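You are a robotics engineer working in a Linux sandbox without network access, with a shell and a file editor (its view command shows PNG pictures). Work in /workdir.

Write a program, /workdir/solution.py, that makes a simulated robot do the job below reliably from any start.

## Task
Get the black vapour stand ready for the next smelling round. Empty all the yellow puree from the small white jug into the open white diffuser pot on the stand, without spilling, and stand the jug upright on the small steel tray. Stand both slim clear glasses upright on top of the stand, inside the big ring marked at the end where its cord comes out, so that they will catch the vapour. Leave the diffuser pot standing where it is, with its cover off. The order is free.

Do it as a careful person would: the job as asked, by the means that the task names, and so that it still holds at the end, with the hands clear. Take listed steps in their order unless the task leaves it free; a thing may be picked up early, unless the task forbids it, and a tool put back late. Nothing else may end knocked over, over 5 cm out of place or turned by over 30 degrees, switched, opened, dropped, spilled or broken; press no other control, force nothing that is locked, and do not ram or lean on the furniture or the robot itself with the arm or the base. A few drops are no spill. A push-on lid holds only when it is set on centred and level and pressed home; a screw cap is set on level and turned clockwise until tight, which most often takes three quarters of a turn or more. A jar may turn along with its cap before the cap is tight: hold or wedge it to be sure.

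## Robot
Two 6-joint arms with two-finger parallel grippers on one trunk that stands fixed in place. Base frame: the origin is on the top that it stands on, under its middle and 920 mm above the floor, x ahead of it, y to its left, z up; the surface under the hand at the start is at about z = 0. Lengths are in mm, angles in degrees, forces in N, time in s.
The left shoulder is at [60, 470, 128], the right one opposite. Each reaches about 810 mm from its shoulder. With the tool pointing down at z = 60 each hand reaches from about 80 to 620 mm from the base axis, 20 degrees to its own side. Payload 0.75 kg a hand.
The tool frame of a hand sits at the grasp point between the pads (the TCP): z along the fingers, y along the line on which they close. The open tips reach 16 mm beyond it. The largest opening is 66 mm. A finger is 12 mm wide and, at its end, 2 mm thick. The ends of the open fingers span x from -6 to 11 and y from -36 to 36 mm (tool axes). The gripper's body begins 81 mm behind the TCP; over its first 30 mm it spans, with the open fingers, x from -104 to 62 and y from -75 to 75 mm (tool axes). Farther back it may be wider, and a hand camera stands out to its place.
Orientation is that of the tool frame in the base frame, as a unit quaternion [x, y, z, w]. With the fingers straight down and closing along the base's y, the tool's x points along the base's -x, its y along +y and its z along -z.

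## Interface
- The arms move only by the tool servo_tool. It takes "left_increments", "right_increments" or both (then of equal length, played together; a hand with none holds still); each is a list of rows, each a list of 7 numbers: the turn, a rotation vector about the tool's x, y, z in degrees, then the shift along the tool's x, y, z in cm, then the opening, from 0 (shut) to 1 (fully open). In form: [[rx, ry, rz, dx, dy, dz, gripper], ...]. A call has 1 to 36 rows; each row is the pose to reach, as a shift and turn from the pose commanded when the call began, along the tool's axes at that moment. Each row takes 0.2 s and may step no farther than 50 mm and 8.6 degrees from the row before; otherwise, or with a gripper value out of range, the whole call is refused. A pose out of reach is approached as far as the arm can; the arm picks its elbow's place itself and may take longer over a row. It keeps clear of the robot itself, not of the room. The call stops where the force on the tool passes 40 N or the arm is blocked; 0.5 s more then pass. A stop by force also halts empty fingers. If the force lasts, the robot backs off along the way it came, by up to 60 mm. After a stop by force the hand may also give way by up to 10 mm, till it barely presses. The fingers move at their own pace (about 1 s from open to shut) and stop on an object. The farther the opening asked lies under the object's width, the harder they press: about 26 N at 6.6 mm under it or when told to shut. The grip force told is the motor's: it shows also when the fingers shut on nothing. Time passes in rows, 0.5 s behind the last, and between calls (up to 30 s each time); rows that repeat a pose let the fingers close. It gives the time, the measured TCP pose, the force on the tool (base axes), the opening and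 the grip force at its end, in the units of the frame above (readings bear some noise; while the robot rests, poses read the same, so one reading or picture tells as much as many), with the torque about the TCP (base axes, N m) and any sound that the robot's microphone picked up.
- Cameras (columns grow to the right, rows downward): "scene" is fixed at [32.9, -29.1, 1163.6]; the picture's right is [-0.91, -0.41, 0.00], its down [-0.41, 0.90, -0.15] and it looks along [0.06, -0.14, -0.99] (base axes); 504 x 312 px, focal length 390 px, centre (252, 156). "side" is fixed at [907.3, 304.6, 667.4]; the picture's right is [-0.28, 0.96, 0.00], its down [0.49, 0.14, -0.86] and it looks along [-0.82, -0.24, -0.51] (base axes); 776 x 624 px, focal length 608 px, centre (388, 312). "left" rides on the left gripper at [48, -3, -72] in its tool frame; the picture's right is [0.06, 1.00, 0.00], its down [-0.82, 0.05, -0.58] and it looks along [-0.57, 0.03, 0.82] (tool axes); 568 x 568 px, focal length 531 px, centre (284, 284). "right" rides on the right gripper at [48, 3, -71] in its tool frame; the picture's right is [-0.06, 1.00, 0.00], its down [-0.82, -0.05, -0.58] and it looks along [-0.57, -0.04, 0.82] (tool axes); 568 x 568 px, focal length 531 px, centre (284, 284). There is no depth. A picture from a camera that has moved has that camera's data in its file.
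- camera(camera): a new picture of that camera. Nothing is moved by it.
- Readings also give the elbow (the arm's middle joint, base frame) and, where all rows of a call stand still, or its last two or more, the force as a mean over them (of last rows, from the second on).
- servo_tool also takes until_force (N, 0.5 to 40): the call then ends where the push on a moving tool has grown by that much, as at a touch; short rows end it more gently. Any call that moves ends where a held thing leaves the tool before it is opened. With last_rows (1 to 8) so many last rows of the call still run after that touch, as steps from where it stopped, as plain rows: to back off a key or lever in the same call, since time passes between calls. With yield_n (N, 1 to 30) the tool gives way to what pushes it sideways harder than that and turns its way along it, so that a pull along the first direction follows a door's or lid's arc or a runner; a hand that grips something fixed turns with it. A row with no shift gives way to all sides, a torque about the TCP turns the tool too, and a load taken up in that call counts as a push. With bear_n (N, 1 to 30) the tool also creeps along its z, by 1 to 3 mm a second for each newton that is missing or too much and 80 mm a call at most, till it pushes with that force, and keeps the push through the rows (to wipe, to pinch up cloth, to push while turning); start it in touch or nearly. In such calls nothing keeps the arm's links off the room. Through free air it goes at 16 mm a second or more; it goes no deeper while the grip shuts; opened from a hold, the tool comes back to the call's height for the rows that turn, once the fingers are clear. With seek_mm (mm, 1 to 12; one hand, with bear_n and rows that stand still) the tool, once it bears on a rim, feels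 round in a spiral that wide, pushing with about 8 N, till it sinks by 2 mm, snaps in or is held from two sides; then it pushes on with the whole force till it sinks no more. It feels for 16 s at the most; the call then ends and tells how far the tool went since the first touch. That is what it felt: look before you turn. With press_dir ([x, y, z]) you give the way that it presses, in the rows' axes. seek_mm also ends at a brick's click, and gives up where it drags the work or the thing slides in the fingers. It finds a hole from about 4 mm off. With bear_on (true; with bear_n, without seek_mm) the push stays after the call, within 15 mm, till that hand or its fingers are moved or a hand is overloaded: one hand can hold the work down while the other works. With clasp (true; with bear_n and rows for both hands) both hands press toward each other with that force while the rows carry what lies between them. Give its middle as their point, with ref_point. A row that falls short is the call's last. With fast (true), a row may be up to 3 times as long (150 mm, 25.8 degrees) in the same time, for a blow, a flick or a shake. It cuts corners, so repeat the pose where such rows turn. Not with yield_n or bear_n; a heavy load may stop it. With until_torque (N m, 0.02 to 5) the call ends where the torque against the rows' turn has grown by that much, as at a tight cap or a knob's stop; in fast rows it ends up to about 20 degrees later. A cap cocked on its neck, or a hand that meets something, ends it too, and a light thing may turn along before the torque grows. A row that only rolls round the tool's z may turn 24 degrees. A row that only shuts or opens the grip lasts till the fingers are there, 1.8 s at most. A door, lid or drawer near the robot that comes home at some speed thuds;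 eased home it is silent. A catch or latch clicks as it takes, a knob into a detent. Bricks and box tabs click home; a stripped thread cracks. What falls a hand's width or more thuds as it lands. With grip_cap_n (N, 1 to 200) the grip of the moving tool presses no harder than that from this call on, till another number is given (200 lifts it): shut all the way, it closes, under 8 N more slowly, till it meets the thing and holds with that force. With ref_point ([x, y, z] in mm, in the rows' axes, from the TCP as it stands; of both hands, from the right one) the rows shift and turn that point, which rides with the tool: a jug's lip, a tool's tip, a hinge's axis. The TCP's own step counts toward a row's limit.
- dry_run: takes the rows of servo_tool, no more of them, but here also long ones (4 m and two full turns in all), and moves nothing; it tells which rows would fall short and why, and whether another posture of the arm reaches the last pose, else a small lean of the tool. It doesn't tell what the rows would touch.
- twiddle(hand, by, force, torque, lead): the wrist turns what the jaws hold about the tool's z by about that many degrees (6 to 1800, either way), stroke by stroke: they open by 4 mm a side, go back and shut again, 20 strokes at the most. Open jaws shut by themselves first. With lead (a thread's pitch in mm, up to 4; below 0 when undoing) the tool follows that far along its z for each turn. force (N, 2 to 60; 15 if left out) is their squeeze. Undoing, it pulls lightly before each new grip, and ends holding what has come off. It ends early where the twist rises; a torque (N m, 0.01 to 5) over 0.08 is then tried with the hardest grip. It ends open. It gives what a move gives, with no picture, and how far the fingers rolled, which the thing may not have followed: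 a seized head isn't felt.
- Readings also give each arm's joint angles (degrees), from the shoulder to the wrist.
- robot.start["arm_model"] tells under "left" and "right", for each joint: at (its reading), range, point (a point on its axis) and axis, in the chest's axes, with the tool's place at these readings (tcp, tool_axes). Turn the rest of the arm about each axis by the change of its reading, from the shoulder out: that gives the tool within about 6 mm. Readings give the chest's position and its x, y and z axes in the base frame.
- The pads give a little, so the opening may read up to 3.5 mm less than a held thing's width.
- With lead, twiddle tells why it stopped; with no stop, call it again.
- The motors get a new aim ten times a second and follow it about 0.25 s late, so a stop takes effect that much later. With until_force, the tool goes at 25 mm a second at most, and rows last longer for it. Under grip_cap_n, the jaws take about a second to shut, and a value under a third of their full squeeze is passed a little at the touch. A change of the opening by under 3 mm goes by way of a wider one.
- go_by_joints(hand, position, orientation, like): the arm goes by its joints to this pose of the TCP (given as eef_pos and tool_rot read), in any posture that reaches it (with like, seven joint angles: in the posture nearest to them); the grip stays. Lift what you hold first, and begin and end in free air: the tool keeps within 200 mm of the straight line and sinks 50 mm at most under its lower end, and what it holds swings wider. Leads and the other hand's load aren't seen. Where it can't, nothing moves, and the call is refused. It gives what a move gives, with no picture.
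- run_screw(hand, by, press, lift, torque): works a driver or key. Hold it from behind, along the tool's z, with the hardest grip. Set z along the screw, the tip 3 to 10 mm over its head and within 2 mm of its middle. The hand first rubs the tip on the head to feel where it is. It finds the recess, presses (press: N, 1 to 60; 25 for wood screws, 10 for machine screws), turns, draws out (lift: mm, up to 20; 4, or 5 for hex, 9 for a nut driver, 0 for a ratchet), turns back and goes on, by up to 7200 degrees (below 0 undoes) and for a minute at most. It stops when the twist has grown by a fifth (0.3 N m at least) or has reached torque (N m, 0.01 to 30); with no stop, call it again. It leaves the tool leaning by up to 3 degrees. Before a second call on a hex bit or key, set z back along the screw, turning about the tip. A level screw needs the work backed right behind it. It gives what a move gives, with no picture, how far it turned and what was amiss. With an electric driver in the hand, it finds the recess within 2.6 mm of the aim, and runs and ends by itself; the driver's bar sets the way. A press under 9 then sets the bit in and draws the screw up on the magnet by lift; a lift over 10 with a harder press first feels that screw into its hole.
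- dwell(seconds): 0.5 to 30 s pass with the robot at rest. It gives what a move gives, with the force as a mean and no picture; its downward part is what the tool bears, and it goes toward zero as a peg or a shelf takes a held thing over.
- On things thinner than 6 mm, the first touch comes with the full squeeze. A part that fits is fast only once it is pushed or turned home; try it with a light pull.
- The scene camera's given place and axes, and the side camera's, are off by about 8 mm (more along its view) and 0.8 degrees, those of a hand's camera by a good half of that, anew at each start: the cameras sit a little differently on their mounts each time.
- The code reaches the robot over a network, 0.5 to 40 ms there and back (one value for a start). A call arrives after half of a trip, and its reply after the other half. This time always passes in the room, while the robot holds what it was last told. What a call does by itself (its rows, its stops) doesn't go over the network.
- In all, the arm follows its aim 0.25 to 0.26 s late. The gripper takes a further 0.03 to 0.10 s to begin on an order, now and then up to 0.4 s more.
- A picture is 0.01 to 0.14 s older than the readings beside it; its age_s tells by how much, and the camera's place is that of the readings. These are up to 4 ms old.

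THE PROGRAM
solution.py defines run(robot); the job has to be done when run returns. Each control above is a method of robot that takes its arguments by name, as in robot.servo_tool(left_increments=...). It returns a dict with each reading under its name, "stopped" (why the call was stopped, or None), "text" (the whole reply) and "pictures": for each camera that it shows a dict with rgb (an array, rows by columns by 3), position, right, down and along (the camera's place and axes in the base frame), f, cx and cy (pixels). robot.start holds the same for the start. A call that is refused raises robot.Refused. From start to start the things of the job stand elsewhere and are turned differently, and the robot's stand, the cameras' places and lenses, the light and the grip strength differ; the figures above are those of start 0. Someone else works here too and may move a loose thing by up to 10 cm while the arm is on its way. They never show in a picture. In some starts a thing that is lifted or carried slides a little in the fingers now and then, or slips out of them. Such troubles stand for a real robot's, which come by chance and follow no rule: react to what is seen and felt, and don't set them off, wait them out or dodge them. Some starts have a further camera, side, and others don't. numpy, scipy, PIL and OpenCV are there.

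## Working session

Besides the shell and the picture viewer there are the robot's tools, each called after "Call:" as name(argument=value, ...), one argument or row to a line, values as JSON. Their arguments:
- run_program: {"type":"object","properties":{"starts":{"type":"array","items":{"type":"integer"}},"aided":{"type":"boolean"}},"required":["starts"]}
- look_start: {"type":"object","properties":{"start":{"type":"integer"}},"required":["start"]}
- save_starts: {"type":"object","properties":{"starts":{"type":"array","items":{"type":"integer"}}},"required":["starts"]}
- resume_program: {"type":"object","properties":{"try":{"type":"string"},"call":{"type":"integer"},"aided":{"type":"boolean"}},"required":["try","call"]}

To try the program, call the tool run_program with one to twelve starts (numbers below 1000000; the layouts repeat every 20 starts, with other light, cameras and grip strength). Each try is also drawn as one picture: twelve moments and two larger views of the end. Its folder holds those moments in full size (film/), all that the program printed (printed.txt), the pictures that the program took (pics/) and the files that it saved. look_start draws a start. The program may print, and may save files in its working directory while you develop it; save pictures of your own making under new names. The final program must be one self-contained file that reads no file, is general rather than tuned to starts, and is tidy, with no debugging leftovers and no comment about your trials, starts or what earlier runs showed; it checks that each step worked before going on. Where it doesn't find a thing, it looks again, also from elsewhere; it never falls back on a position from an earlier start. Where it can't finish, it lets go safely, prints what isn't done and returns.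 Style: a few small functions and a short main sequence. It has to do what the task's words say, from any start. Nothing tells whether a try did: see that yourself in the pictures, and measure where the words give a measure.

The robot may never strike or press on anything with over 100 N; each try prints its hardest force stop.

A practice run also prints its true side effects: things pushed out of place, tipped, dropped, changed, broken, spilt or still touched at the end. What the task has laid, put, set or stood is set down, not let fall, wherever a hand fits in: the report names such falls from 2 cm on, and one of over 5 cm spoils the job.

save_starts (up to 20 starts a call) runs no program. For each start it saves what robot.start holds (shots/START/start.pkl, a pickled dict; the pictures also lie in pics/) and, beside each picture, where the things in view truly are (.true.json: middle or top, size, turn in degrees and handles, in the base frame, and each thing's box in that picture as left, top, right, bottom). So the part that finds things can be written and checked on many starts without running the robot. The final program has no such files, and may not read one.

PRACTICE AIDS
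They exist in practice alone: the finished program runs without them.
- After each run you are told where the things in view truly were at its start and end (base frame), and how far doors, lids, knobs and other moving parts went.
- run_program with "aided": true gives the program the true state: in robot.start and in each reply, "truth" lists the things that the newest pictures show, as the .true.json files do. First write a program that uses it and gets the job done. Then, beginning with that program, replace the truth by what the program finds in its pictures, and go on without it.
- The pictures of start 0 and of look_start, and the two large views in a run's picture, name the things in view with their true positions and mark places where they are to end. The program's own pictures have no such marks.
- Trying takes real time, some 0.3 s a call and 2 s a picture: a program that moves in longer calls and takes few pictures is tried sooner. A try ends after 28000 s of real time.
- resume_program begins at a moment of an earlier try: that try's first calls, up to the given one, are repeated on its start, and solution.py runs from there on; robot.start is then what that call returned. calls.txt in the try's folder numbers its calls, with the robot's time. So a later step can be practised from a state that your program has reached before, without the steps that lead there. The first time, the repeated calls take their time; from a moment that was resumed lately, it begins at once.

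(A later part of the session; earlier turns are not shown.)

```bash
cd /workdir && cat p3_vision.py
```

```text
# ---------------------------------------------------------------- finding things in pictures

def circle(radius, z, x=0., y=0.):
    angles = np.linspace(-np.pi, np.pi, 49)
    return np.stack([x + radius * np.cos(angles), y + radius * np.sin(angles), z + 0 * angles], -1)


def sides(length, width, z, corner=0):
    """The straight sides of a rectangle with cut corners."""
    halves = [(length, corner - width, z), (length, width - corner, z)], [(length - corner, width, z), (corner - length, width, z)]
    return [np.multiply(side, (s, s, 1)) for side in halves for s in (1, -1)]


def stroke(sort, width, weight, corners, parts=1):
    """A curve that shows on a thing, as points followed by a second point a little way on from each.

    It is a 'bright', 'dark' or either ('line') line of that width, a 'rim' round something darker, an 'edge', a 'step'
    from dark to light, or a patch of a tint. Corners with a fourth number show that far aside, as seen by the camera.
    """
    at = np.linspace(0, len(corners) - 1, (len(corners) - 1) * parts + 1)
    points = np.stack([np.interp(at, np.arange(len(corners)), c) for c in np.transpose(corners)], -1)
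    middles, along = (points[1:] + points[:-1]) / 2, np.diff(points, axis=0)
    return sort, width, weight, np.float32([middles, middles + along / norm(along, axis=1, keepdims=True)])


def outline(sort, width, weight, axis, radii, parts):
    """Both sides of a round thing."""
    return [stroke(sort, width, weight / 2, np.c_[axis, side * np.broadcast_to(radii, len(axis))], parts) for side in (-1, 1)]


def upright(*heights):
    return np.outer(heights, (0, 0, 1))


JUG_RIM = np.interp(np.abs(np.linspace(-180, 180, 49)), (0, 10, 20, 30, 45, 90, 180), (37, 35.2, 32, 29.6, 28.8, 29, 30.1))
HANDLE = np.array([(-39.5, 0, 88), (-50, 0, 89.5), (-60.5, 0, 85.6), (-67.9, 0, 78), (-71.3, 0, 68), (-69.8, 0, 58.4),
                   (-64.2, 0, 48.1), (-56.4, 0, 38.8), (-46.5, 0, 31.7)])
BODY, GIRTH = upright(20, 30, 45, 60, 75, 85), (38, 38, 36.3, 33.5, 30, 28.5)
RINGS = [(107, 0, 98.75), (107, 0, 86.1), (-104.15, -4.3, 98.75), (-104.15, -4.3, 86.1),
         (90.7, -30.9, 43.65), (90.7, -30.9, 16.3), (-79.3, -28.3, 43.65), (-79.3, -28.3, 16.3)]
CORD = [(235, 54, 20), (260, 73, 8), (280, 100, 3), (300, 126, 3), (320, 144, 3), (350, 155, 3)]
FINGER = [(12.2, 36.4, 5), (9.1, 34.5, 16)], [(7.7, 32.9, 17), (0, 32.9, 17)], [(-1.4, 33, 16), (-10.2, 34.7, -15)]
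LOOKS = {
    'pot': [stroke('bright', 3.2, 1, circle(34.2, 77.2)), stroke('yellow', 0, .3, circle(10, 55)[::8])],
    'jug': [stroke('rim', 3, 1, circle(JUG_RIM, 100)), stroke('bright', 11, .3, HANDLE[:5], 2),
            stroke('white', 0, .1, circle(27, 70)[::4])],
    'handle': outline('edge', 1, 2, HANDLE, 4.3, 3) + [stroke('bright', 9, .5, HANDLE[1:-1], 2)],
    'top handle': outline('edge', 1, 1, HANDLE[:5], 5.6, 3) + [stroke('rim', 3, .5, circle(JUG_RIM, 100))],
    'held handle': outline('edge', 1, 2, HANDLE[2:], 3.9, 4) + outline('edge', 1, 2, BODY[1:4], GIRTH[1:4], 5),
    'held jug': [stroke('rim', 3, 1, circle(JUG_RIM, 100)), stroke('bright', 11, .3, HANDLE[:4], 2),
                 *outline('edge', 2, .4, BODY, GIRTH, 2)],
    'glass': [stroke('dark', 1.3, 1, circle(16.3, 98)), *outline('edge', 1, .5, upright(95, 20), (16.5, 19.6), 10),
              stroke('edge', 1, .3, circle(19.6, 18))],
    'lying glass': [*outline('edge', 1, .85, upright(97, 18), (16.5, 19.6), 16), *outline('line', 1, .65, upright(17, 1), (19.6, 16.3), 5),
                    *outline('edge', 1.5, 1, upright(92, 22), 2.5, 12), stroke('bright', 18, .6, upright(92, 18), 12),
                    *(stroke('edge', 1.5, .4, circle(16, z)) for z in (0, 15)), stroke('edge', 1, .33, circle(16.3, 98))],
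    'tray': [stroke('edge', 2, .25, side, 6) for side in sides(62, 57, 4, 10)] + [
        stroke('line', 2, .25, side, 6) for side in sides(69, 64, 14, 14)] + [stroke('white', 0, .4, circle(45, 4)[::4])],
    'stand': [stroke('bright', 1, r / 200, circle(r * 1.002, PLATE, x, y)) for x, y, r in RINGS] + [
        stroke('edge', 2, .2, side, 10) for side in sides(215.5, 109, PLATE)] + [stroke('dark', 6, .5, CORD, 2)],
    'fingers': [stroke('step', .5, 1, np.multiply(edge, (1, side, 1))[::side], 8) for side in (-1, 1) for edge in FINGER],
}
FAINT = {'pot': .15, 'jug': .12, 'handle': .1, 'glass': .06, 'tray': .15, 'stand': .08, 'fingers': .3}  # contrast that counts half
STEP = {'pot': 5, 'jug': 6, 'glass': 3, 'lying glass': 6, 'tray': 9, 'stand': 8}  # of the search, in mm
TURN = {'pot': 0, 'jug': 15, 'glass': 0, 'lying glass': 6, 'tray': 10, 'stand': 4}  # and in degrees
SLACK = {'glass': .5, 'lying glass': .5}
LAID = shift(z=18.4) @ turn('y', 92.4) @ shift(z=-49.)  # a glass on its side


def contrast(sort, before, here, after):
    if sort in ('step', 'edge'):
        return (after - before).clip(0) if sort == 'step' else np.abs(after - before)
    if sort == 'rim':
        return (here - np.maximum(before, after - .25)).clip(0)
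    bright, dark = (here - np.maximum(before, after)).clip(0), (np.minimum(before, after) - here).clip(0)
    return bright * (sort != 'dark') + dark * (sort != 'bright')


class View:
    """One picture, with the pose of its camera."""

    def __init__(self, picture, camera, motors=None):
        self.camera, self.motors, self.rgb = camera, motors, picture['rgb']
        self.pose = self.told = np.vstack([np.transpose([picture[k] for k in ('right', 'down', 'along', 'position')]), (0, 0, 0, 1)])
        self.f, self.centre = picture['f'], np.float32([picture['cx'] - .5, picture['cy'] - .5])
        rgb = np.float32(self.rgb)
        self.light, self.clear, self.maps = np.log(rgb.mean(2) + 12), np.ones(rgb.shape[:2], np.float32), {}
        self.tints = {'yellow': (4 * (rgb[..., :2].min(2) - rgb[..., 2]) / (rgb.mean(2) + 20) - .4).clip(0, 1),
                      'white': (2 * (self.light - np.median(self.light))).clip(0, 1)}

    def corrected(self, errors):
        """The camera's true pose, given six joint offsets and six errors of its mount."""
        pose = self.told @ nudge(errors[..., 6:])
        if self.motors is None:
            return pose
        return forward(self.camera, self.motors + errors[..., :6]) @ inv(forward(self.camera, self.motors)) @ pose

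    def project(self, points):
        return self.f * points[..., :2] / np.maximum(points[..., 2:], 1) + self.centre

    def pixels(self, points):
        return self.project(apply(inv(self.pose), points))

    def ignore(self, outline):
        """Take no evidence from the part of the picture within the outline's points."""
        corners = np.int32(self.pixels(outline))
        cv2.polylines(cv2.fillPoly(self.clear, [corners], 0), [corners], True, 0, 12 if self.camera in SHOULDER else 1)

    def trace(self, relative, points):
        """Where a stroke's points lie in the picture, and the angles of its normals."""
        at, ahead = (apply(np.float32(relative), p[:, :3]) for p in points)
        if points.shape[2] > 3:
            aside = np.cross(at, ahead)
            aside /= norm(aside, axis=-1, keepdims=True) + 1e-9
            at, ahead = at + aside * points[0, :, 3:], ahead + aside * points[1, :, 3:]
        at, ahead = self.project(at), self.project(ahead)
        return at, np.arctan2(ahead[..., 0] - at[..., 0], at[..., 1] - ahead[..., 1])

    def scale(self, kind, relative):
        """Pixels to the mm on the thing."""
        return self.f / max(60., np.median(apply(relative, LOOKS[kind][0][3][0, :, :3].mean(0, keepdims=True))[..., 2]))

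    def blurred(self, width):
        """The spacing of samples across a line that many pixels wide, and the picture blurred to suit."""
        half = 1.5 ** max(1, round(np.log(.75 * width + .7) / np.log(1.5)))
        if half not in self.maps:
            self.maps[half] = cv2.GaussianBlur(self.light, (0, 0), .35 * half)
        return half, self.maps[half]

    def evidence(self, sort, width, faint, slack):
        """For each direction of the normal, a map of how well that sort of curve shows within `slack` pixels."""
        half, here = self.blurred(width)
        key = sort, half, faint
        if key not in self.maps:
            if sort in self.tints:
                maps = [self.tints[sort]]
            else:
                taps = [cv2.warpAffine(here, np.float32([[1, 0, half * np.cos(a)], [0, 1, half * np.sin(a)]]), here.shape[::-1],
                                       borderMode=cv2.BORDER_REPLICATE) for a in np.arange(16) * np.pi / 8]
                raw = [contrast(sort, taps[k], here, taps[k - 8]) for k in range(16 if sort in ('step', 'rim') else 8)]
                excess = (raw[k] - np.maximum(raw[k - 4], raw[(k + 4) % len(raw)]) for k in range(len(raw)))
                maps = (m / (np.abs(m) + faint) for m in excess)
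            self.maps[key] = [cv2.convertScaleAbs(m * self.clear, alpha=127, beta=127) for m in maps]
        if (key, slack) not in self.maps:
            disc = cv2.getStructuringElement(cv2.MORPH_ELLIPSE, (1 if sort in self.tints else 2 * slack + 1,) * 2)
            self.maps[key, slack] = maps = np.stack([cv2.dilate(m, disc) for m in self.maps[key]])
            maps[:, [0, -1]] = maps[:, :, [0, -1]] = 127
        return self.maps[key, slack]

    def score(self, kind, poses, tolerance):
        """How well the thing shows in each pose: about 0 for chance, 1 at best."""
        relative, total = inv(self.pose) @ poses, 0
        scale = self.scale(kind, relative[::50])
        for sort, width, weight, points in LOOKS[kind]:
            maps = self.evidence(sort, width * scale, FAINT[kind_of(kind)], round(tolerance * scale))
            at, normal = self.trace(relative, points[:, ::3] if tolerance > 3 and points.shape[1] > 40 else points)
            u, v = ((at[..., k] + .5).clip(0, maps.shape[2 - k] - 1).astype(int) for k in (0, 1))
            total = total + weight * maps[np.rint(normal * 8 / np.pi).astype(int) % len(maps), v, u].mean(-1)
        return total / 127 / sum(look[2] for look in LOOKS[kind]) - 1

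    def match(self, kind, relative, reach):
        """For each stroke, the lines in the picture on which its points should lie, and their weights."""
        steps = np.arange(-reach, reach + .1, .25)
        for sort, width, _, points in LOOKS[kind]:
            if sort not in self.tints:
                half, picture = self.blurred(width * self.scale(kind, relative))
                at, angle = self.trace(relative, points)
                normal = np.stack([np.cos(angle), np.sin(angle)], -1)
                clear, *taps = (cv2.remap(layer, np.float32(at[:, None] + normal[:, None] * (steps + d)[:, None]), None,
                                          cv2.INTER_LINEAR, borderValue=np.nan)
                                for layer, d in ((self.clear, 0), (picture, -half), (picture, 0), (picture, half)))
                profile = np.nan_to_num(clear * contrast(sort, *taps))
                peak = (profile * (1 - .5 * (steps / reach) ** 2)).argmax(1)
                top = profile[np.arange(len(at)), peak]
                crest = (profile - .6 * top[:, None]).clip(0) * (np.abs(steps - steps[peak, None]) <= half) + 1e-9
                offset = crest @ steps / crest.sum(1)
                weight = (top / (top + FAINT[kind_of(kind)])) ** 2 * (np.abs(offset) < reach - .3)
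                yield points, normal, (at * normal).sum(1) + offset, weight


def fit(sights, relatives, spread, reaches, seen_at=None, start=0.):
    """The parameters, of about the given spread, that lay things onto their pictures.

    Sights are pairs of a view and a kind; relatives gives the things' poses in those cameras for rows of parameters.
    """
    x, probe = start / np.maximum(spread, 1e-9), .05 * np.vstack([0 * spread, np.eye(len(spread))])
    for reach in reaches:
        poses, seen_at = seen_at or [pose[0] for pose in relatives(x[None] * spread)], None
        matches = [list(view.match(kind, pose, reach)) for (view, kind), pose in zip(sights, poses)]
        sureness = np.hstack([m[3] for found in matches for m in found])
        for _ in range(4):
            errors = np.hstack([(view.trace(pose, points)[0] * normal).sum(-1) - target
                                for (view, _), pose, found in zip(sights, relatives((x + probe) * spread), matches)
                                for points, normal, target, _ in found])
            typical = max(reach / 4, np.median(np.abs(errors[0])[sureness >= min(.1, sureness.max())]))
            slope, weights = (errors[1:] - errors[0]) / .05, sureness / (1 + (errors[0] / typical) ** 2)
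            x -= np.linalg.solve((slope * weights) @ slope.T + np.eye(len(x)), (slope * weights) @ errors[0] + x)
    return x * spread


def scores(views, kind, poses, tolerance=0.):
    chunks = np.array_split(poses, len(poses) // 2000 + 1)
    return np.mean([np.concatenate([view.score(kind, chunk, tolerance) for chunk in chunks]) for view in views], 0)


def refine(views, kind, pose, reach, pivot=np.eye(4)):
    """The score and pose of the best match within `reach`: mm along and degrees about the thing's axes at the pivot."""
    def moved(x):
        return pose @ pivot @ nudge(x) @ inv(pivot)

    counts = np.minimum(np.ceil(np.divide(reach, 1.5)), (8, 8, 8, 6, 6, 4)).astype(int)
    poses = moved(grid(*(np.linspace(-r, r, 2 * n + 1) for r, n in zip(reach, counts))))
    pose = poses[scores(views, kind, poses, max(.8, max(reach[:2]) / 11)).argmax()]
    pixels = max(2., 1.5 * max(view.scale(kind, inv(view.pose) @ pose) for view in views))
    pose = moved(fit([(view, kind) for view in views], lambda x: [inv(view.pose) @ moved(x) for view in views],
                     np.minimum(reach, (5., 5, 10, 5, 5, 5)), (1.5 * pixels, pixels)))
    return scores(views, kind, pose[None], SLACK.get(kind, 0.))[0], pose


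def track(sights, pose, spread, pivot):
    """The pose, within about `spread` of the given one, in which a thing best matches all its sights together."""
    def moved(x):
        return pose @ pivot @ nudge(x) @ inv(pivot)

    x, random = np.zeros((1, 6)), np.random.default_rng(0)
    for scatter in (1, .6, .4, .25, .15, .1):
        x = random.choice(x, 2000) + scatter * random.normal(0, spread, (2000, 6))
        merit = sum(view.score(kind, moved(x), 3 * scatter) for view, kind in sights) - .01 * ((x / spread) ** 2).sum(1)
        x = x[np.argsort(-merit)[:int(60 * scatter)]]
    return moved(x.mean(0))


def track_glass(view, pose, pivot):
    """The pose of a held glass, or None if it does not show."""
    seen = track([(view, 'glass')], pose, np.array([2, 1, 9, .7, 1, .7]), pivot)
    return seen if view.score('glass', seen[None], .5) > .33 else None


def track_jug(fixed, close, pose, pivot):
    """The pose of the held jug, near the given one or swung far about the pivot, or None if it does not show."""
    sights = [(view, 'held jug') for view in fixed] + [(close, 'held handle')]
    swings = pose @ pivot @ nudge(grid([0], [0], [0], *[range(-60, 61, 6)] * 3)) @ inv(pivot)
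    near = track(sights, pose, np.array([1.5, 3, 6, 12, 6, 6]), pivot)
    far = track(sights, swings[scores(fixed, 'held jug', swings, 5).argmax()], np.array([4., 4, 5, 6, 6, 6]), pivot)
    near_marks, far_marks = np.transpose([view.score(kind, np.stack([near, far]), .5) for view, kind in sights])
    if far_marks[:-1].max() > .42 and far_marks.sum() > near_marks.sum() + .2:
        return far
    if near_marks[:-1].max() > .45 or near_marks[-1] > .33:
        return near
    near = track(sights[-1:], pose, np.array([1.5, 3, 6, 8, 6, 6]), pivot)
    return near if close.score('held handle', near[None], .5) > .37 else None


def search(views, kind, spots, count=4, rise=0., yaw=None):
    """The best few (score, pose) of a thing that rests at one of the spots."""
    step, swing, rest = STEP[kind], TURN[kind], LAID if kind == 'lying glass' else np.eye(4)
    yaws = np.arange(0, 180 if kind == 'tray' else 360, swing or 360) if yaw is None else [yaw]
    rough = np.array([scores(views, kind, shift(*spots.T) @ turn('z', yaw) @ rest, .6 * step) for yaw in yaws])
    promise, found = rough.max(0), []
    for _ in range(count):
        k = promise.argmax()
        promise[norm(spots - spots[k], axis=1) < 4 * step] = -1
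        pose = shift(*spots[k]) @ turn('z', yaws[rough[:, k].argmax()]) @ rest
        found.append(refine(views, kind, pose, (step, step, rise, 0, 0, swing), inv(rest)))
    return sorted(found, key=lambda match: -match[0])


def calibrate(views, marks, things):
    """The poses of the things and each camera's errors, from views of the fingers, the stand and each view's marks."""
    cameras = sorted({view.camera for view in views})
    hand_spread, fixed_spread = [2, 2, 2, 4, 4, 4, 3, 3, 6, .3, .3, .3], [0] * 6 + [6, 6, 12, .6, .6, .6]
    spread = np.concatenate([[20, 20, 0, 0, 0, 5]] * len(things) + [hand_spread if c in SHOULDER else fixed_spread for c in cameras])
    sights, seen_at = [], []

    def unpack(x):
        moves, errors = np.split(x[..., :6 * len(things)], len(things), -1), np.split(x[..., 6 * len(things):], len(cameras), -1)
        return {name: things[name] @ nudge(move) for name, move in zip(things, moves)}, dict(zip(cameras, errors))

    def relatives(x):
        poses, errors = unpack(x)
        return [inv(view.told @ nudge(errors[view.camera][..., 6:])) @ forward(view.camera, view.motors) if kind == 'fingers'
                else inv(view.corrected(errors[view.camera])) @ poses[kind] for view, kind in sights]

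    def note(view, kind, least, score, pose):
        if score > least:
            sights.append((view, kind))
            seen_at.append(inv(view.pose) @ pose)

    for view, names in zip(views, marks):
        view.pose, heights = view.told, (0,) if view.motors is None else (-30, -15, 0, 15, 30)
        for name in names:
            spots = np.vstack([around(shift(z=z) @ things[name], 100, STEP[name]) for z in heights])
            note(view, name, .36, *search([view], name, spots, 3, max(heights) / 3, heading(things[name]))[0])
        if view.motors is not None:
            note(view, 'fingers', .4, *refine([view], 'fingers', forward(view.camera, view.motors), (12, 12, 14, 0, 0, 0)))
        view.maps.clear()
    marked, x = [sight for sight in sights if sight[1] != 'fingers'], fit(sights, relatives, spread, (6, 4), seen_at)
    (poses, errors), seen_at = unpack(x), relatives(x)
    for view in views:
        view.pose = view.corrected(errors[view.camera])
        note(view, 'stand', .12, *refine([view], 'stand', poses['stand'], (20, 20, 0, 0, 0, 3)))
        view.maps.clear()
    poses, errors = unpack(fit(sights, relatives, spread, (8, 6, 4, 2), seen_at, x))
    for view in views:
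        view.pose = view.corrected(errors[view.camera])
    agreeing = [view.camera for view, kind in marked if view.score(kind, poses[kind][None], 1.5) > .35]
    if len(agreeing) < len(marked) - 1 or min(map(agreeing.count, SHOULDER)) < 3:
        raise Trouble('the pictures of the pot and the jug do not agree')
    return poses, errors
```

```bash
cd /workdir && cat p5_job.py
```

```text
# ---------------------------------------------------------------- looking

EYE, GAZE = np.array([47., 0, -72]), np.array([-.454, 0, .891])  # a hand camera, and a line of sight between the fingers
TOP = {'pot': 77, 'jug': 100, 'glass': 98, 'tray': 4}
SURE = {'pot': .35, 'jug': .4, 'glass': .45, 'lying glass': .47, 'tray': .3, 'stand': .17,
        'handle': .35, 'top handle': .35}  # scores that chance hardly reaches
GLIMPSE = {'pot': .2, 'jug': .36, 'tray': .25}  # the same near a known place, in the fixed cameras


def viewpoints(arm, point):
    """Postures from which the hand's camera sees the point, and how poor the view from each is."""
    azimuth, pitch, distance = grid(range(0, 360, 15), (60, 75, 90, 105, 120), (240, 300, 370, 450)).T
    tools = shift(*point) @ aim(azimuth, pitch) @ shift(*-(EYE + distance[:, None] * GAZE).T)
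    q = inverse(arm.hand, tools, 1)
    rays = point + np.linspace(.2, 1, 12)[:, None] * (apply(tools, EYE[None]) - point)
    hidden = (30 - to_things(rays, arm.cell.things).min(1)).clip(0)
    usable = (arm.room(q, floor=CLUTTER) > arm.cell.margin) & (q[:, 4] > 12)
    return q[usable], (distance / 100 + np.abs(pitch - 100) / 20 + hidden / 8)[usable]


def look_at(cell, point, unlike=()):
    """A picture of the point by the hand that sees it best, and from elsewhere than the places `unlike`."""
    options = []
    for arm in cell.arms:
        q, costs = viewpoints(arm, point)
        costs += np.abs(q - arm.joints()).max(1) / 100 + cell.random.random(len(q)) / 2
        for eye in unlike:
            costs += (130 - apart(forward(arm.hand, q) @ shift(*EYE), eye)).clip(0) / 25
        options += [(cost, arm, posture) for cost, posture in zip(costs, q)]
    if options:
        _, arm, posture = min(options, key=lambda option: option[0])
        arm.travel(posture)
        return arm.view()


def covers(view, points):
    """Which points lie well within the picture, clear of the fingers and not too far off."""
    u, v = np.moveaxis(view.pixels(points) - view.centre, -1, 0) / view.f
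    rays = view.pose[:3, 3] - points
    return ((np.abs(u) < np.where(v < -.2, .44, .24)) & (np.abs(v) < .42)
            & (norm(rays, axis=1) < 480) & (rays[:, 2] > .55 * norm(rays, axis=1)))


def first_views(cell):
    """Pictures in which to seek the stand: from the fixed cameras, then from the hands, all round."""
    yield from map(cell.view, cell.fixed)
    for x, y in grid((300, -200, 50), (0, -250, 250)):
        yield look_at(cell, np.array([x, y, POT_RIM]))


def find_stand(cell):
    """Roughly where the pot and the stand under it are."""
    for view in filter(None, first_views(cell)):
        for _, pot in search([view], 'pot', around(shift(z=PLATE), 700, STEP['pot']), 4, 0 if view.motors is None else 25)[:2]:
            score, stand = search([view], 'stand', around(pot @ shift(z=-PLATE), 215, STEP['stand']))[0]
            if score > SURE['stand']:
                return shift(*pot[:2, 3], PLATE), shift(z=-stand[2, 3]) @ stand
    raise Trouble('the stand with the pot was not seen')


def take_bearings(cell):
    """Find the pot and the stand, and by looking at pot and jug from varied postures, the errors of arms and cameras."""
    cell.things['pot'], cell.things['stand'] = find_stand(cell)
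    views = [cell.view(camera) for camera in cell.fixed]
    rough = {'pot': cell.things['pot'], 'stand': cell.things['stand'], 'jug': search(views, 'jug', table_spots(cell, 'jug'))[0][1]}
    marks = [('pot', 'jug')] * len(views)
    for arm in reversed(cell.arms):
        visited = [arm.joints()]
        for name in ('pot', 'pot', 'pot', 'pot', 'jug', 'jug'):
            q, poorness = viewpoints(arm, rough[name][:3, 3] + (0, 0, TOP[name]))
            if len(q):
                novelty = norm((q[:, None] - visited) * (1, 1, 1, 1.5, 1.5, .3), axis=2).min(1)
                visited.append(q[(novelty - 14 * poorness + cell.random.normal(0, 5, len(q))).argmax()])
                arm.travel(visited[-1])
                views.append(cell.view(arm.hand, arm.motors()))
                marks.append([name])
    poses, errors = calibrate(views, marks, rough)
    cell.things.update(pot=poses['pot'], stand=poses['stand'])
    cell.errors.update(errors)
    cell.margin, cell.overview = 25, views[:len(cell.fixed)]


def on_plate(cell, points):
    return (np.abs(apply(inv(cell.things['stand']), points)[:, :2]) < (215, 110)).all(1)


def on_table(cell, points):
    return apply(inv(cell.things['stand']), points)[:, 1] > -400


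def on_tray(cell, points):
    return (np.abs(apply(inv(cell.things.get('tray', shift(9e3))), points)[:, :2]) < (62, 57)).all(1)


def free_spots(cell, name, near, reach):
    """Places on table, tray or stand, within reach of `near`, where the thing could be standing."""
    spots = around(near, reach, STEP[kind_of(name)])
    spots[:, 2] = np.where(on_plate(cell, spots) & (kind_of(name) == 'glass'), PLATE, TRAY_FLOOR * on_tray(cell, spots))
    return spots[to_things(spots + (0, 0, 20), cell.without(name, 'tray', 'jug' if name == 'tray' else name)) > 15]


def table_spots(cell, name):
    """The free spots on the robot's side of the table."""
    spots = free_spots(cell, name, cell.things['stand'] @ shift(100, -150), 600)
    return spots[on_table(cell, spots)]


def is_standing(pose):
    return pose[2, 2] > .5


def look_of(name, pose):
    return kind_of(name) if is_standing(pose) or name == 'jug' else 'lying glass'


def recognise(view, looks, spots):
    """The best match at the spots: its score in terms of a sure one, and its pose."""
    matches = []
    for look in looks:
        _, thinned = np.unique((spots - spots[0] + .5) // STEP[look], axis=0, return_index=True)
        score, pose = search([view], look, spots[thinned])[0]
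        matches.append((score / SURE[look], pose))
        if matches[-1][0] > 1.3:
            break
    return max(matches, key=lambda match: match[0])


def examine(cell, name, looks, view, spots):
    """The thing's pose and a picture of it, if it is at one of the spots; in doubt a second picture has to agree."""
    kind = kind_of(name)
    sureness, pose = recognise(view, looks, spots)
    if sureness > 1.3 and is_standing(pose) and norm(pose[:3, 3] - spots[0]) < 40:
        return pose, view
    if sureness > .8:
        middle = pose if is_standing(pose) else pose @ inv(LAID)
        view = look_at(cell, middle[:3, 3] + (0, 0, TOP[kind] if is_standing(pose) else 20), [view.pose])
        again, seen = recognise(view, looks, around(middle, 30, STEP[kind])) if view else (0, pose)
        if again + sureness > 2 and apart(seen, pose) < 10:
            return seen, view


def seek(cell, name, looks, spots):
    """Look at the spots in their order, starting over from elsewhere and going farther each time."""
    top, eyes = (0, 0, TOP[kind_of(name)]), []
    for pictures in (3, 8, 30):
        left, earlier = spots, list(eyes)
        while len(left) and len(eyes) < len(earlier) + pictures:
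            view, seen = look_at(cell, left[0] + top, earlier), norm(left - left[0], axis=1) < 40
            if view:
                eyes.append(view.pose)
                seen |= covers(view, left + top)
                found = examine(cell, name, looks, view, left[seen])
                if found:
                    return found
            left = left[~seen]
    raise Trouble(f'the {name} was not seen')


def find(cell, name):
    """Find a thing, from where it last was outward, else where the fixed cameras suggest; gives a picture of it."""
    kind, last = kind_of(name), cell.things.pop(name, None)
    spots = table_spots(cell, name)
    if last is None:
        hints = search(cell.overview, kind, spots[spots[:, 2] < PLATE], 8)
        order = np.min([norm(spots - pose[:3, 3], axis=1) + 12 * k for k, (_, pose) in enumerate(hints)], 0)
    else:
        order = norm(spots[:, :2] - last[:2, 3], axis=1)
    looks = [kind] + ['lying glass'] * (kind == 'glass' and name in cell.handled)
    cell.things[name], view = seek(cell, name, looks, spots[order.argsort()])
    return view


def glance(cell, name):
    """Follow a big thing with the fixed cameras; gives whether it is 'there', 'moved' or 'hidden'."""
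    last, views = cell.things[name], [cell.view(camera) for camera in cell.fixed]
    for view, arm in product(views, cell.arms):
        if arm.held:
            view.ignore(apply(arm.pose() @ inv(arm.grip), circle(42, 100)))
    stayed = refine(views, name, last, (4, 4, 0, 0, 0, 0))[0]
    score, pose = search(views, name, around(last, 130, STEP[name]))[0]
    if apart(pose, last) > 8 and score > max(GLIMPSE[name], stayed + .13):
        cell.things[name] = pose
        return 'moved'
    return 'there' if stayed > GLIMPSE[name] else 'hidden'


# ---------------------------------------------------------------- picking up and setting down

BACK, HIGH, LIFT = 80., 200., 165.  # how far a hand backs off, and how high it and its load then rise
OPENING, WIDTH = {'jug': .5, 'glass': 1., 'lying glass': .76}, {'jug': (5, 18), 'glass': (27, 41)}
ENOUGH, AMPLE = 5., 20.  # clearances
YAW, JUG_FOOT = np.arange(0, 360, 10.), 32.


def raised(poses, height):
    return shift(z=(height - poses[..., 2, 3]).clip(0)) @ poses


def way_in(tools):
    """The tool's way down from above, and in along its own axis."""
    before = tools @ shift(z=-BACK)
    return np.stack([raised(before, HIGH), raised(before, HIGH - 50), before, tools @ shift(z=-BACK / 2), tools], -3)


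def lean_of(arm):
    """The tilt that the load has when the hand is held as it was at the grasp."""
    x, y, z = (arm.hold @ inv(arm.grip))[2, :3]
    return np.array([0, 0, 0, y, -x, 0]) * np.degrees(np.arccos(min(z, 1))) / max(np.hypot(x, y), 1e-9)


def rocked(lean):
    """The pose of a jug that leans on the edge of its foot."""
    edge = shift(*JUG_FOOT * np.array([lean[4], -lean[3]]) / max(norm(lean), 1e-9))
    return edge @ nudge(lean) @ inv(edge)


def righted(grip, lean):
    """The grip once a leaning thing has turned upright between the fingers."""
    return shift(*grip[:3, 3]) @ nudge(lean) @ shift(*-grip[:3, 3]) @ grip


def access(arm, name, places, grip, lean=np.zeros(6), taking=False):
    """For each bend of the wrist and place: the room to leave or take the thing there, and the postures above it."""
    gap = 66 * OPENING[look_of(name, places[0])]
    empty, room = arm.postures(way_in(places @ righted(grip, lean)), gap=gap, without=[name])
    places = places @ rocked(lean)
    ups = np.stack([shift(z=35.) @ places, raised(places, LIFT - 50), raised(places, LIFT)], -3) @ grip
    loaded, loaded_room = arm.postures(ups, gap=33 * OPENING[kind_of(name)], load=None if taking else name, grip=grip, without=[name])
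    return np.minimum(room, loaded_room), empty[..., 0, :], loaded[..., -1, :]


def best(merits):
    return np.unravel_index(merits.argmax(), merits.shape)


def sight(arm, name, place, grip):
    """Where the thing before the hand now is; trouble if it has left its place."""
    look, reach, pivot = 'glass', (12, 12, 0, 0, 0, 0), np.eye(4)
    if not is_standing(place):
        look, reach, pivot = 'lying glass', (0, 12, 0, 0, 0, 6), inv(LAID)
    elif name == 'jug':
        look, reach = ('handle', (12, 0, 9, 0, 0, 0)) if grip[2, 2] > -.7 else ('top handle', (6, 12, 0, 0, 0, 0))
    score, seen = refine([arm.view()], look, place, reach, pivot)
    if score < .7 * SURE[look] or apart(seen, place) > 11:
        raise Trouble(f'the {name} is not seen where it was')
    return seen


def grasp(arm, name, place, grip, above):
    """Come down by the posture `above`, make sure the thing is still at its place, and shut the fingers on it."""
    arm.travel(above)
    if name == 'jug' and glance(arm.cell, name) == 'moved':
        raise Trouble('the jug has been moved')
    arm.errand = name, place @ grip
    arm.cell.handled.add(name)
    arm.jaws(OPENING[look_of(name, place)])
    for back, mm in ((BACK, 20), (35., 12)):
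        arm.slide(place @ grip @ shift(z=-back), mm)
        arm.settle(place @ grip @ shift(z=-back), 3)
        place = sight(arm, name, place, grip)
    arm.slide(place @ grip, 7)
    arm.settle(place @ grip, 2)
    reached = inv(place) @ arm.pose()
    arm.hold = arm.grip = reached @ shift(y=difference(reached, grip)[1])
    arm.unsure = False
    arm.jaws(0)
    arm.held, arm.cell.things[name] = name, place
    check_hold(arm)


def holds(arm):
    narrow, wide = WIDTH[kind_of(arm.held)]
    return narrow < arm.read('grip_width') < wide


def check_hold(arm):
    if not holds(arm):
        raise Trouble(f'the {arm.held} is not in the fingers')


def lift(arm):
    place = arm.pose() @ inv(arm.grip)
    arm.slide(shift(z=30.) @ place @ arm.grip, 6)
    check_hold(arm)
    arm.slide(raised(place, LIFT) @ arm.grip)
    check_hold(arm)


def set_down(arm, place, leeway):
    """Lower the load till the place bears it: the hand then stops sinking and feels a push."""
    tool, level = place @ arm.grip, 48.
    arm.errand = arm.held, tool
    arm.slide(shift(z=level) @ tool)
    check_hold(arm)
    free = arm.read('wrist_force')[2]
    for _ in range(25):
        error = arm.error(tool)
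        height, step = -error[0, 2], np.clip(-error[0, 2] - 13, 4, 12)
        if height < -leeway:
            break
        if height > 16:
            free = max(free, arm.read('wrist_force')[2])
        if height > 5:
            arm.bias[:2] += .5 * error[0, :2].clip(-6, 6)
        level -= step
        arm.slide(shift(z=level) @ tool, 3)
        if arm.read('wrist_force')[2] > free + 4 and height + arm.error(tool)[0, 2] < .75 * step:
            return check_hold(arm)
    raise Trouble(f'the {arm.held} met no ground')


def let_go(arm):
    """Open the fingers, back out the way they came and rise."""
    name, tool = arm.errand
    if arm.held:
        arm.cell.things[name], tool = arm.pose() @ inv(arm.grip), arm.pose()
        arm.cell.fallen = arm.cell.fallen - {name} if holds(arm) else arm.cell.fallen | {name}
    arm.jaws(OPENING[look_of(name, arm.cell.things[name])])
    arm.held, arm.errand, arm.bias, way = None, None, np.zeros(6), way_in(tool)
    if arm.pose()[2, 3] < HIGH - 15:
        if name == 'jug':
            arm.brace()
        arm.slide(way[2], 10)
        arm.slide(way[0], 20)
        arm.settle(way[0], 10)
    arm.jaws(1.)


def carry(arm, room, postures, dislikes=0.):
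    """Carry the load upright to the best roomy posture, a new one if it did not show in this; gives that one's index."""
    effort = np.abs(postures - arm.joints()).max(-1) / 15
    merit = np.where(room > ENOUGH, room.clip(max=AMPLE) - dislikes - effort - 10 * (arm.unsure & (effort < 1.5)), -999)
    for _ in range(4):
        k = best(merit)
        if merit[k] > -999:
            try:
                path = arm.way_to(postures[k])
            except Trouble:
                merit[np.abs(postures - postures[k]).max(-1) < 30] = -999
            else:
                arm.go_along(path)
                check_hold(arm)
                return k[1]
    raise Trouble(f'the {arm.held} cannot be brought to its place')


def feel(arm):
    """See how the load now lies in the fingers; gives whether it has shifted much."""
    pose, pivot = arm.pose() @ inv(arm.grip), shift(*arm.grip[:3, 3])
    if arm.held == 'jug':
        seen = track_jug([arm.cell.view(camera) for camera in arm.cell.fixed], arm.view(), pose, pivot)
    else:
        seen = track_glass(arm.view(), pose, pivot)
    arm.unsure = seen is None and arm.held == 'jug'
    if seen is None:
        return False
    arm.grip = inv(seen) @ arm.pose()
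    return np.abs(difference(pose @ pivot, seen @ pivot)).max() > 7


def landing(arm, places, dislikes):
    """Carry the load to above the best place at which it can land; gives that place and how the load will lean."""
    leans = np.outer((0, .3, .6, 1) if arm.held == 'jug' else [0], lean_of(arm))
    room, _, above = (np.concatenate(part, 1) for part in zip(*(access(arm, arm.held, places, arm.grip, lean) for lean in leans)))
    k = carry(arm, room, above, (np.zeros(len(places)) + dislikes + norm(leans, axis=1)[:, None] / 1.5).ravel())
    return places[k % len(places)], leans[k // len(places)]


def put(arm, places, dislikes=0.):
    """Set the load down on one of the places; a jug that has to land on its edge is then drawn upright."""
    for _ in range(4):
        place, lean = landing(arm, places, dislikes)
        if not (feel(arm) or arm.unsure):
            break
    set_down(arm, place @ rocked(lean), 16 + norm(lean))
    if norm(lean) > 4:
        arm.grip = righted(arm.grip, lean)
        arm.slide(place @ arm.grip, 4)
    let_go(arm)


def spare_places(cell, name, near, rest=np.eye(4)):
    """Free places on the table about `near`, and how little each is liked."""
    spots = around(shift(*near[:2, 3]), 250, 40)
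    spots = spots[(to_things(spots, cell.without(name)) > 60) & on_table(cell, spots)]
    places = (shift(*spots.T)[:, None] @ turn('z', YAW[::3])).reshape(-1, 4, 4)
    return places @ rest, apart(places, near) / 20 + 8 * cell.random.random(len(places))


def recover(cell):
    """Set what is still held down where it was or on a free place nearby, and get the hands clear."""
    for arm in cell.arms:
        if arm.held and holds(arm):
            if (arm.pose() @ inv(arm.grip))[2, 3] < LIFT - 40:
                lift(arm)
            was = cell.things[arm.held]
            places, dislikes = spare_places(cell, arm.held, was, np.eye(4) if is_standing(was) else LAID)
            put(arm, np.vstack([was[None], places]), np.r_[0, dislikes])
        elif arm.errand:
            let_go(arm)


# ---------------------------------------------------------------- the jug

LIP, TILTS = np.array([39., 0, 99]), np.arange(0, 131, 5.)
# One finger through the handle, and how little each hold is liked: the steeper, the lower in the loop and the less firm.
HOLDS = [(shift(-71, 0, height) @ aim(90 * side, pitch) @ shift(-2, 0, 3), dislike)
         for side in (1, -1) for pitch, height, dislike in ((16, 65, 0), (22, 63.5, 6), (28, 62, 20))]
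PINCHES = [shift(-55, 0, 88) @ aim(0, pitch) @ turn('z', roll) for pitch in (90, 70, 105, 50) for roll in (0, 180)]


def pouring(pot, leans, azimuths):
    """The jug's poses as it tips about its lip, which comes down over the pot's mouth."""
    height = np.interp(TILTS, (0, 45, 70, 140), (150, 62, 27, 22)) + POT_RIM
    back = np.interp(TILTS, (0, 45, 70, 100, 140), (52, 22, 12, 8, 0))
    lips = shift(*pot[:2, 3]) @ turn('z', azimuths)[..., None, :, :] @ shift(-back, 0, height) @ turn('y', TILTS)
    return lips @ turn('x', leans)[..., None, :, :] @ shift(*-LIP)


def pour_access(arm, grip, leans, azimuths):
    """For each bend and way of pouring: the room for it, and the posture in which it begins."""
    tools = pouring(arm.cell.things['pot'], leans, azimuths)[:, ::2] @ grip
    q, room = arm.postures(tools, gap=12, load='jug', grip=grip, without=['pot'])
    room = np.minimum(room, arm.postures(tools, gap=12, without=['jug'])[1])
    return np.fmin(room, (q[..., 2].min(-1) - STRETCHED) / 2), q[..., 0, :]


def tray_places(cell):
    return shift(*cell.things['tray'][:2, 3], TRAY_FLOOR) @ turn('z', YAW)


def jug_holds(cell, places):
    """For each arm and hold: the merit of taking the jug at the places, given that it must pour and reach the tray."""
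    for arm, (grip, dislike) in product(cell.arms, HOLDS):
        later = np.minimum(pour_access(arm, grip, 0., YAW)[0].max(1), access(arm, 'jug', tray_places(cell), grip)[0].max(1))
        room, above, _ = access(arm, 'jug', places, grip)
        stretch = (norm((places @ grip)[:, :2, 3] - SHOULDER[arm.hand][:2], axis=1) - 500).clip(0)
        merit = min(later.max(), AMPLE) - 2 * (AMPLE - room).clip(0) - dislike - 3 * (later < AMPLE)[:, None] - stretch / 10
        yield np.where(np.minimum(room, later.max()) > ENOUGH, merit, -99), arm, grip, above


def turn_jug(cell, least):
    """Pinch the top of the handle and slide the jug round till a hold has the least merit; gives False if there is no way."""
    jug = cell.things['jug']
    moves = grid((0, -45, 45), (0, -45, 45), [0], [0], [0], range(-150, 151, 15))
    places = jug @ nudge(moves)
    merits = np.max([merit for merit, *_ in jug_holds(cell, places)], (0, 1)) - norm(moves * (.12, .12, 0, 0, 0, .04), axis=1)
    for k in np.argsort(-merits)[:min(40, (merits > max(least, -50)).sum())]:
        path = jug @ nudge(np.outer(np.linspace(0, 1, 10), moves[k]))
        for arm in cell.arms:
            for grip in PINCHES:
                q, room = arm.postures(way_in(path[[0, -1]] @ grip), gap=33, without=['jug'])
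                room = np.minimum(room.min(1), arm.postures(path @ grip, gap=12, load='jug', grip=grip, floor=-50)[1])
                if room.max() > 2 * ENOUGH:
                    grasp(arm, 'jug', jug, grip, q[room.argmax(), 0, 0])
                    arm.follow(jug @ nudge(np.outer(np.linspace(0, 1, 36), moves[k])) @ arm.grip)
                    let_go(arm)
                    return True
    return False


def take_jug(cell):
    """Take the jug by its handle, turning it first where that gains a much better hold."""
    for gain in (6.5, 15, 999):
        merit, arm, grip, above = max(jug_holds(cell, cell.things['jug'][None]), key=lambda option: option[0].max())
        if merit.max() + gain > AMPLE or not turn_jug(cell, merit.max() + gain):
            break
        find(cell, 'jug')
    if merit.max() < -50:
        raise Trouble('no hand can take the jug')
    grasp(arm, 'jug', cell.things['jug'], grip, above[best(merit)])
    lift(arm)
    return arm


def firm_grip(arm):
    """The grip on the jug, provided that it is fit for pouring."""
    if norm(difference(arm.hold, arm.grip)[3:]) > 25:
        raise Trouble('the jug has swung in the fingers')
    return arm.grip


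def pour(cell, arm):
    """Tip the jug over the pot stage by stage, let it drain, and right it again whatever happens."""
    ways = grid((0, -9, 9, -18, 18), YAW)
    dislikes = np.abs(ways[:, 0]) * 1.5
    for _ in range(4):
        way = ways[carry(arm, *pour_access(arm, firm_grip(arm), *ways.T), dislikes)]
        shifted, pot = feel(arm), glance(cell, 'pot')
        if pot == 'there' and not (shifted or arm.unsure):
            break
        if pot == 'hidden':
            dislikes += 12 * (np.cos(np.radians(ways[:, 1] - way[1])) > .85)
    if arm.unsure:
        raise Trouble('it was not seen how the jug lies in the fingers')
    jugs, grip, done = pouring(cell.things['pot'], *way), firm_grip(arm), 0
    try:
        for end in np.searchsorted(TILTS, (5, 30, 50, *range(65, 140, 10))):
            arm.follow(jugs[done:end] @ grip)
            done = end
            check_hold(arm)
            if TILTS[end - 1] in (45, 60):
                feel(arm)
                grip = firm_grip(arm)
            arm.settle(jugs[end - 1] @ grip, 5, 8)
        cell.call('dwell', seconds=6)
    finally:
        arm.bias[2] = max(arm.bias[2], 0) + 15
        arm.follow(jugs[done::-1] @ grip)


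def is_full(view, jug):
    """Whether puree shows on the jug's floor, in a picture from above; the white rim gives the light's colour."""
    rim, mouth = (cv2.remap(view.rgb, np.float32(view.pixels(apply(jug, points)))[None], None, cv2.INTER_LINEAR)[0] + 10.
                  for points in (circle(JUG_RIM, 100), around(shift(z=100.), 25, 1)))
    red, green, blue = (mouth / np.median(rim, 0)).T
    return (blue < .8 * np.minimum(red, green)).mean() > .1


def serve_jug(cell):
    """Look at the jug and do what it still needs; gives whether it was done already."""
    if 'tray' not in cell.things or glance(cell, 'tray') != 'there':
        find(cell, 'tray')
    full = is_full(find(cell, 'jug'), cell.things['jug'])
    if not full and apart(cell.things['jug'], cell.things['tray']) < 28 and 'jug' not in cell.fallen:
        return True
    arm = take_jug(cell)
    feel(arm)
    if full:
        pour(cell, arm)
    glance(cell, 'tray')
    put(arm, tray_places(cell))
    return False


# ---------------------------------------------------------------- the glasses

GLASS_GRIPS = [(shift(z=72) @ aim(0, pitch) @ turn('z', roll) @ shift(-3), (90 - pitch) / 6 + roll / 90)
               for pitch in (90, 75, 60, 45) for roll in (0, 180)]
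LYING_GRIPS = [(turn('z', lean) @ shift(-7 - abs(lean) / 6, 0, z) @ aim(0, pitch) @ turn('z', roll),
                abs(pitch - 40) / 6 + abs(z - 60) / 8 + abs(lean) / 3)
               for lean, z, pitch, roll in product((0, 12, -12, 24, -24), (60, 45, 75, 30, 87, 15),
                                                   (40, 55, 25, 12, 0, -15, -30, -45), (0, 180))]
GLASS_YAW = np.arange(0, 360, 20.)


def ring_places(cell, name):
    """Places for a glass well inside the ring, clear of what stands there, and how little each is liked."""
    ring = cell.things['stand'] @ RING
    radius, angle = grid((0, 30, 48, 56, 63, 71), range(0, 360, 20)).T
    spots = ring @ turn('z', angle) @ shift(radius)
    gap = to_things(spots[:, None, :3, 3] + (0, 0, 40), cell.without(name, 'stand'))[:, 0] - 20
    keep = (gap > 10) & ((radius > 0) | (angle == 0))
    dislike = np.interp(radius, (48, 63, 71), (0, 4, 15)) + (25 - gap).clip(0) / 3
    return (spots[keep, None] @ turn('z', GLASS_YAW)).reshape(-1, 4, 4), np.repeat(dislike[keep], len(GLASS_YAW))


def laying_places(cell, name):
    """Places to lay a fallen glass on, from which a hand can stand it up."""
    places, dislikes = spare_places(cell, name, cell.things[name], LAID)
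    room = np.max([access(arm, name, places, grip)[0] for arm in cell.arms for grip, _ in LYING_GRIPS[:2]], (0, 1))
    return places[room > ENOUGH + 2], dislikes[room > ENOUGH + 2]


def move_glass(cell, name, places, dislikes):
    """Bring the glass to one of the places by the best arm and grip; gives False if there is none."""
    glass, options = cell.things[name], []
    picks, grips = (glass @ turn('z', GLASS_YAW), GLASS_GRIPS) if is_standing(glass) else (glass[None], LYING_GRIPS)
    for arm in cell.arms:
        for grip, dislike in grips:
            room, above, _ = access(arm, name, picks, grip, taking=True)
            promise = (min(room.max(), AMPLE) + AMPLE) / 2 - dislike
            if room.max() > ENOUGH and promise > max([option[0] for option in options], default=-99):
                later = access(arm, name, places, grip)[0]
                later = np.where(later > ENOUGH, later.clip(max=AMPLE) - dislikes, -999).max(1, initial=-999)
                merit = (room.clip(max=AMPLE) + later[:, None]) / 2 - dislike - np.abs(above[..., [3, 5]]).sum(-1) / 100
                merit = np.where(room > ENOUGH, merit + cell.random.random(), -999)
                options.append((merit.max(), arm, grip, picks[best(merit)[1]], above[best(merit)]))
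    merit, arm, grip, pick, above = max(options, key=lambda option: option[0], default=[-999] * 5)
    if merit > -99:
        grasp(arm, name, pick, grip, above)
        lift(arm)
        put(arm, places, dislikes)
    return merit > -99


def serve_glass(cell, name):
    """Look at the glass and stand it in the ring, or else somewhere handier; gives whether it stood there already."""
    find(cell, name)
    glass, ring = cell.things[name], cell.things['stand'] @ RING
    if is_standing(glass) and apart(glass, ring) < 78 and glass[2, 3] > PLATE / 2 and name not in cell.fallen:
        return True
    glance(cell, 'pot')
    if not (move_glass(cell, name, *ring_places(cell, name)) or move_glass(cell, name, *spare_places(cell, name, ring))
            or move_glass(cell, name, *laying_places(cell, name))):
        raise Trouble(f'no hand can take the {name}')
    return False


# ---------------------------------------------------------------- the job

GLASSES = 'first glass', 'second glass'
GOALS = [('empty the jug and stand it on the tray', serve_jug)] + [
    (f'stand the {name} in the ring', serve_glass, name) for name in GLASSES]


def survey(cell):
    if not cell.overview:
        take_bearings(cell)
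    for name in ('tray', 'jug', *GLASSES):
        if name not in cell.things:
            find(cell, name)
    return True


def park(cell):
    for arm in cell.arms:
        arm.travel(PARKED)
    return True


def achieve(cell, goal, step, *arguments):
    """Repeat a step till it reports that its goal is met, getting out of any trouble in between."""
    for _ in range(5):
        try:
            recover(cell)
            if step(cell, *arguments):
                return True
        except Trouble as trouble:
            print(f'{goal}: {trouble}')
    return False


def run(robot):
    cell, undone = Cell(robot), [goal[0] for goal in GOALS]
    if achieve(cell, 'find the things', survey):
        for _ in ('do', 'check'):
            undone = [goal[0] for goal in GOALS if not achieve(cell, *goal)]
    if not achieve(cell, 'get the hands clear', park):
        undone.append('get the hands clear')
    print('Not done: ' + '; '.join(undone) if undone else 'All done.')
```

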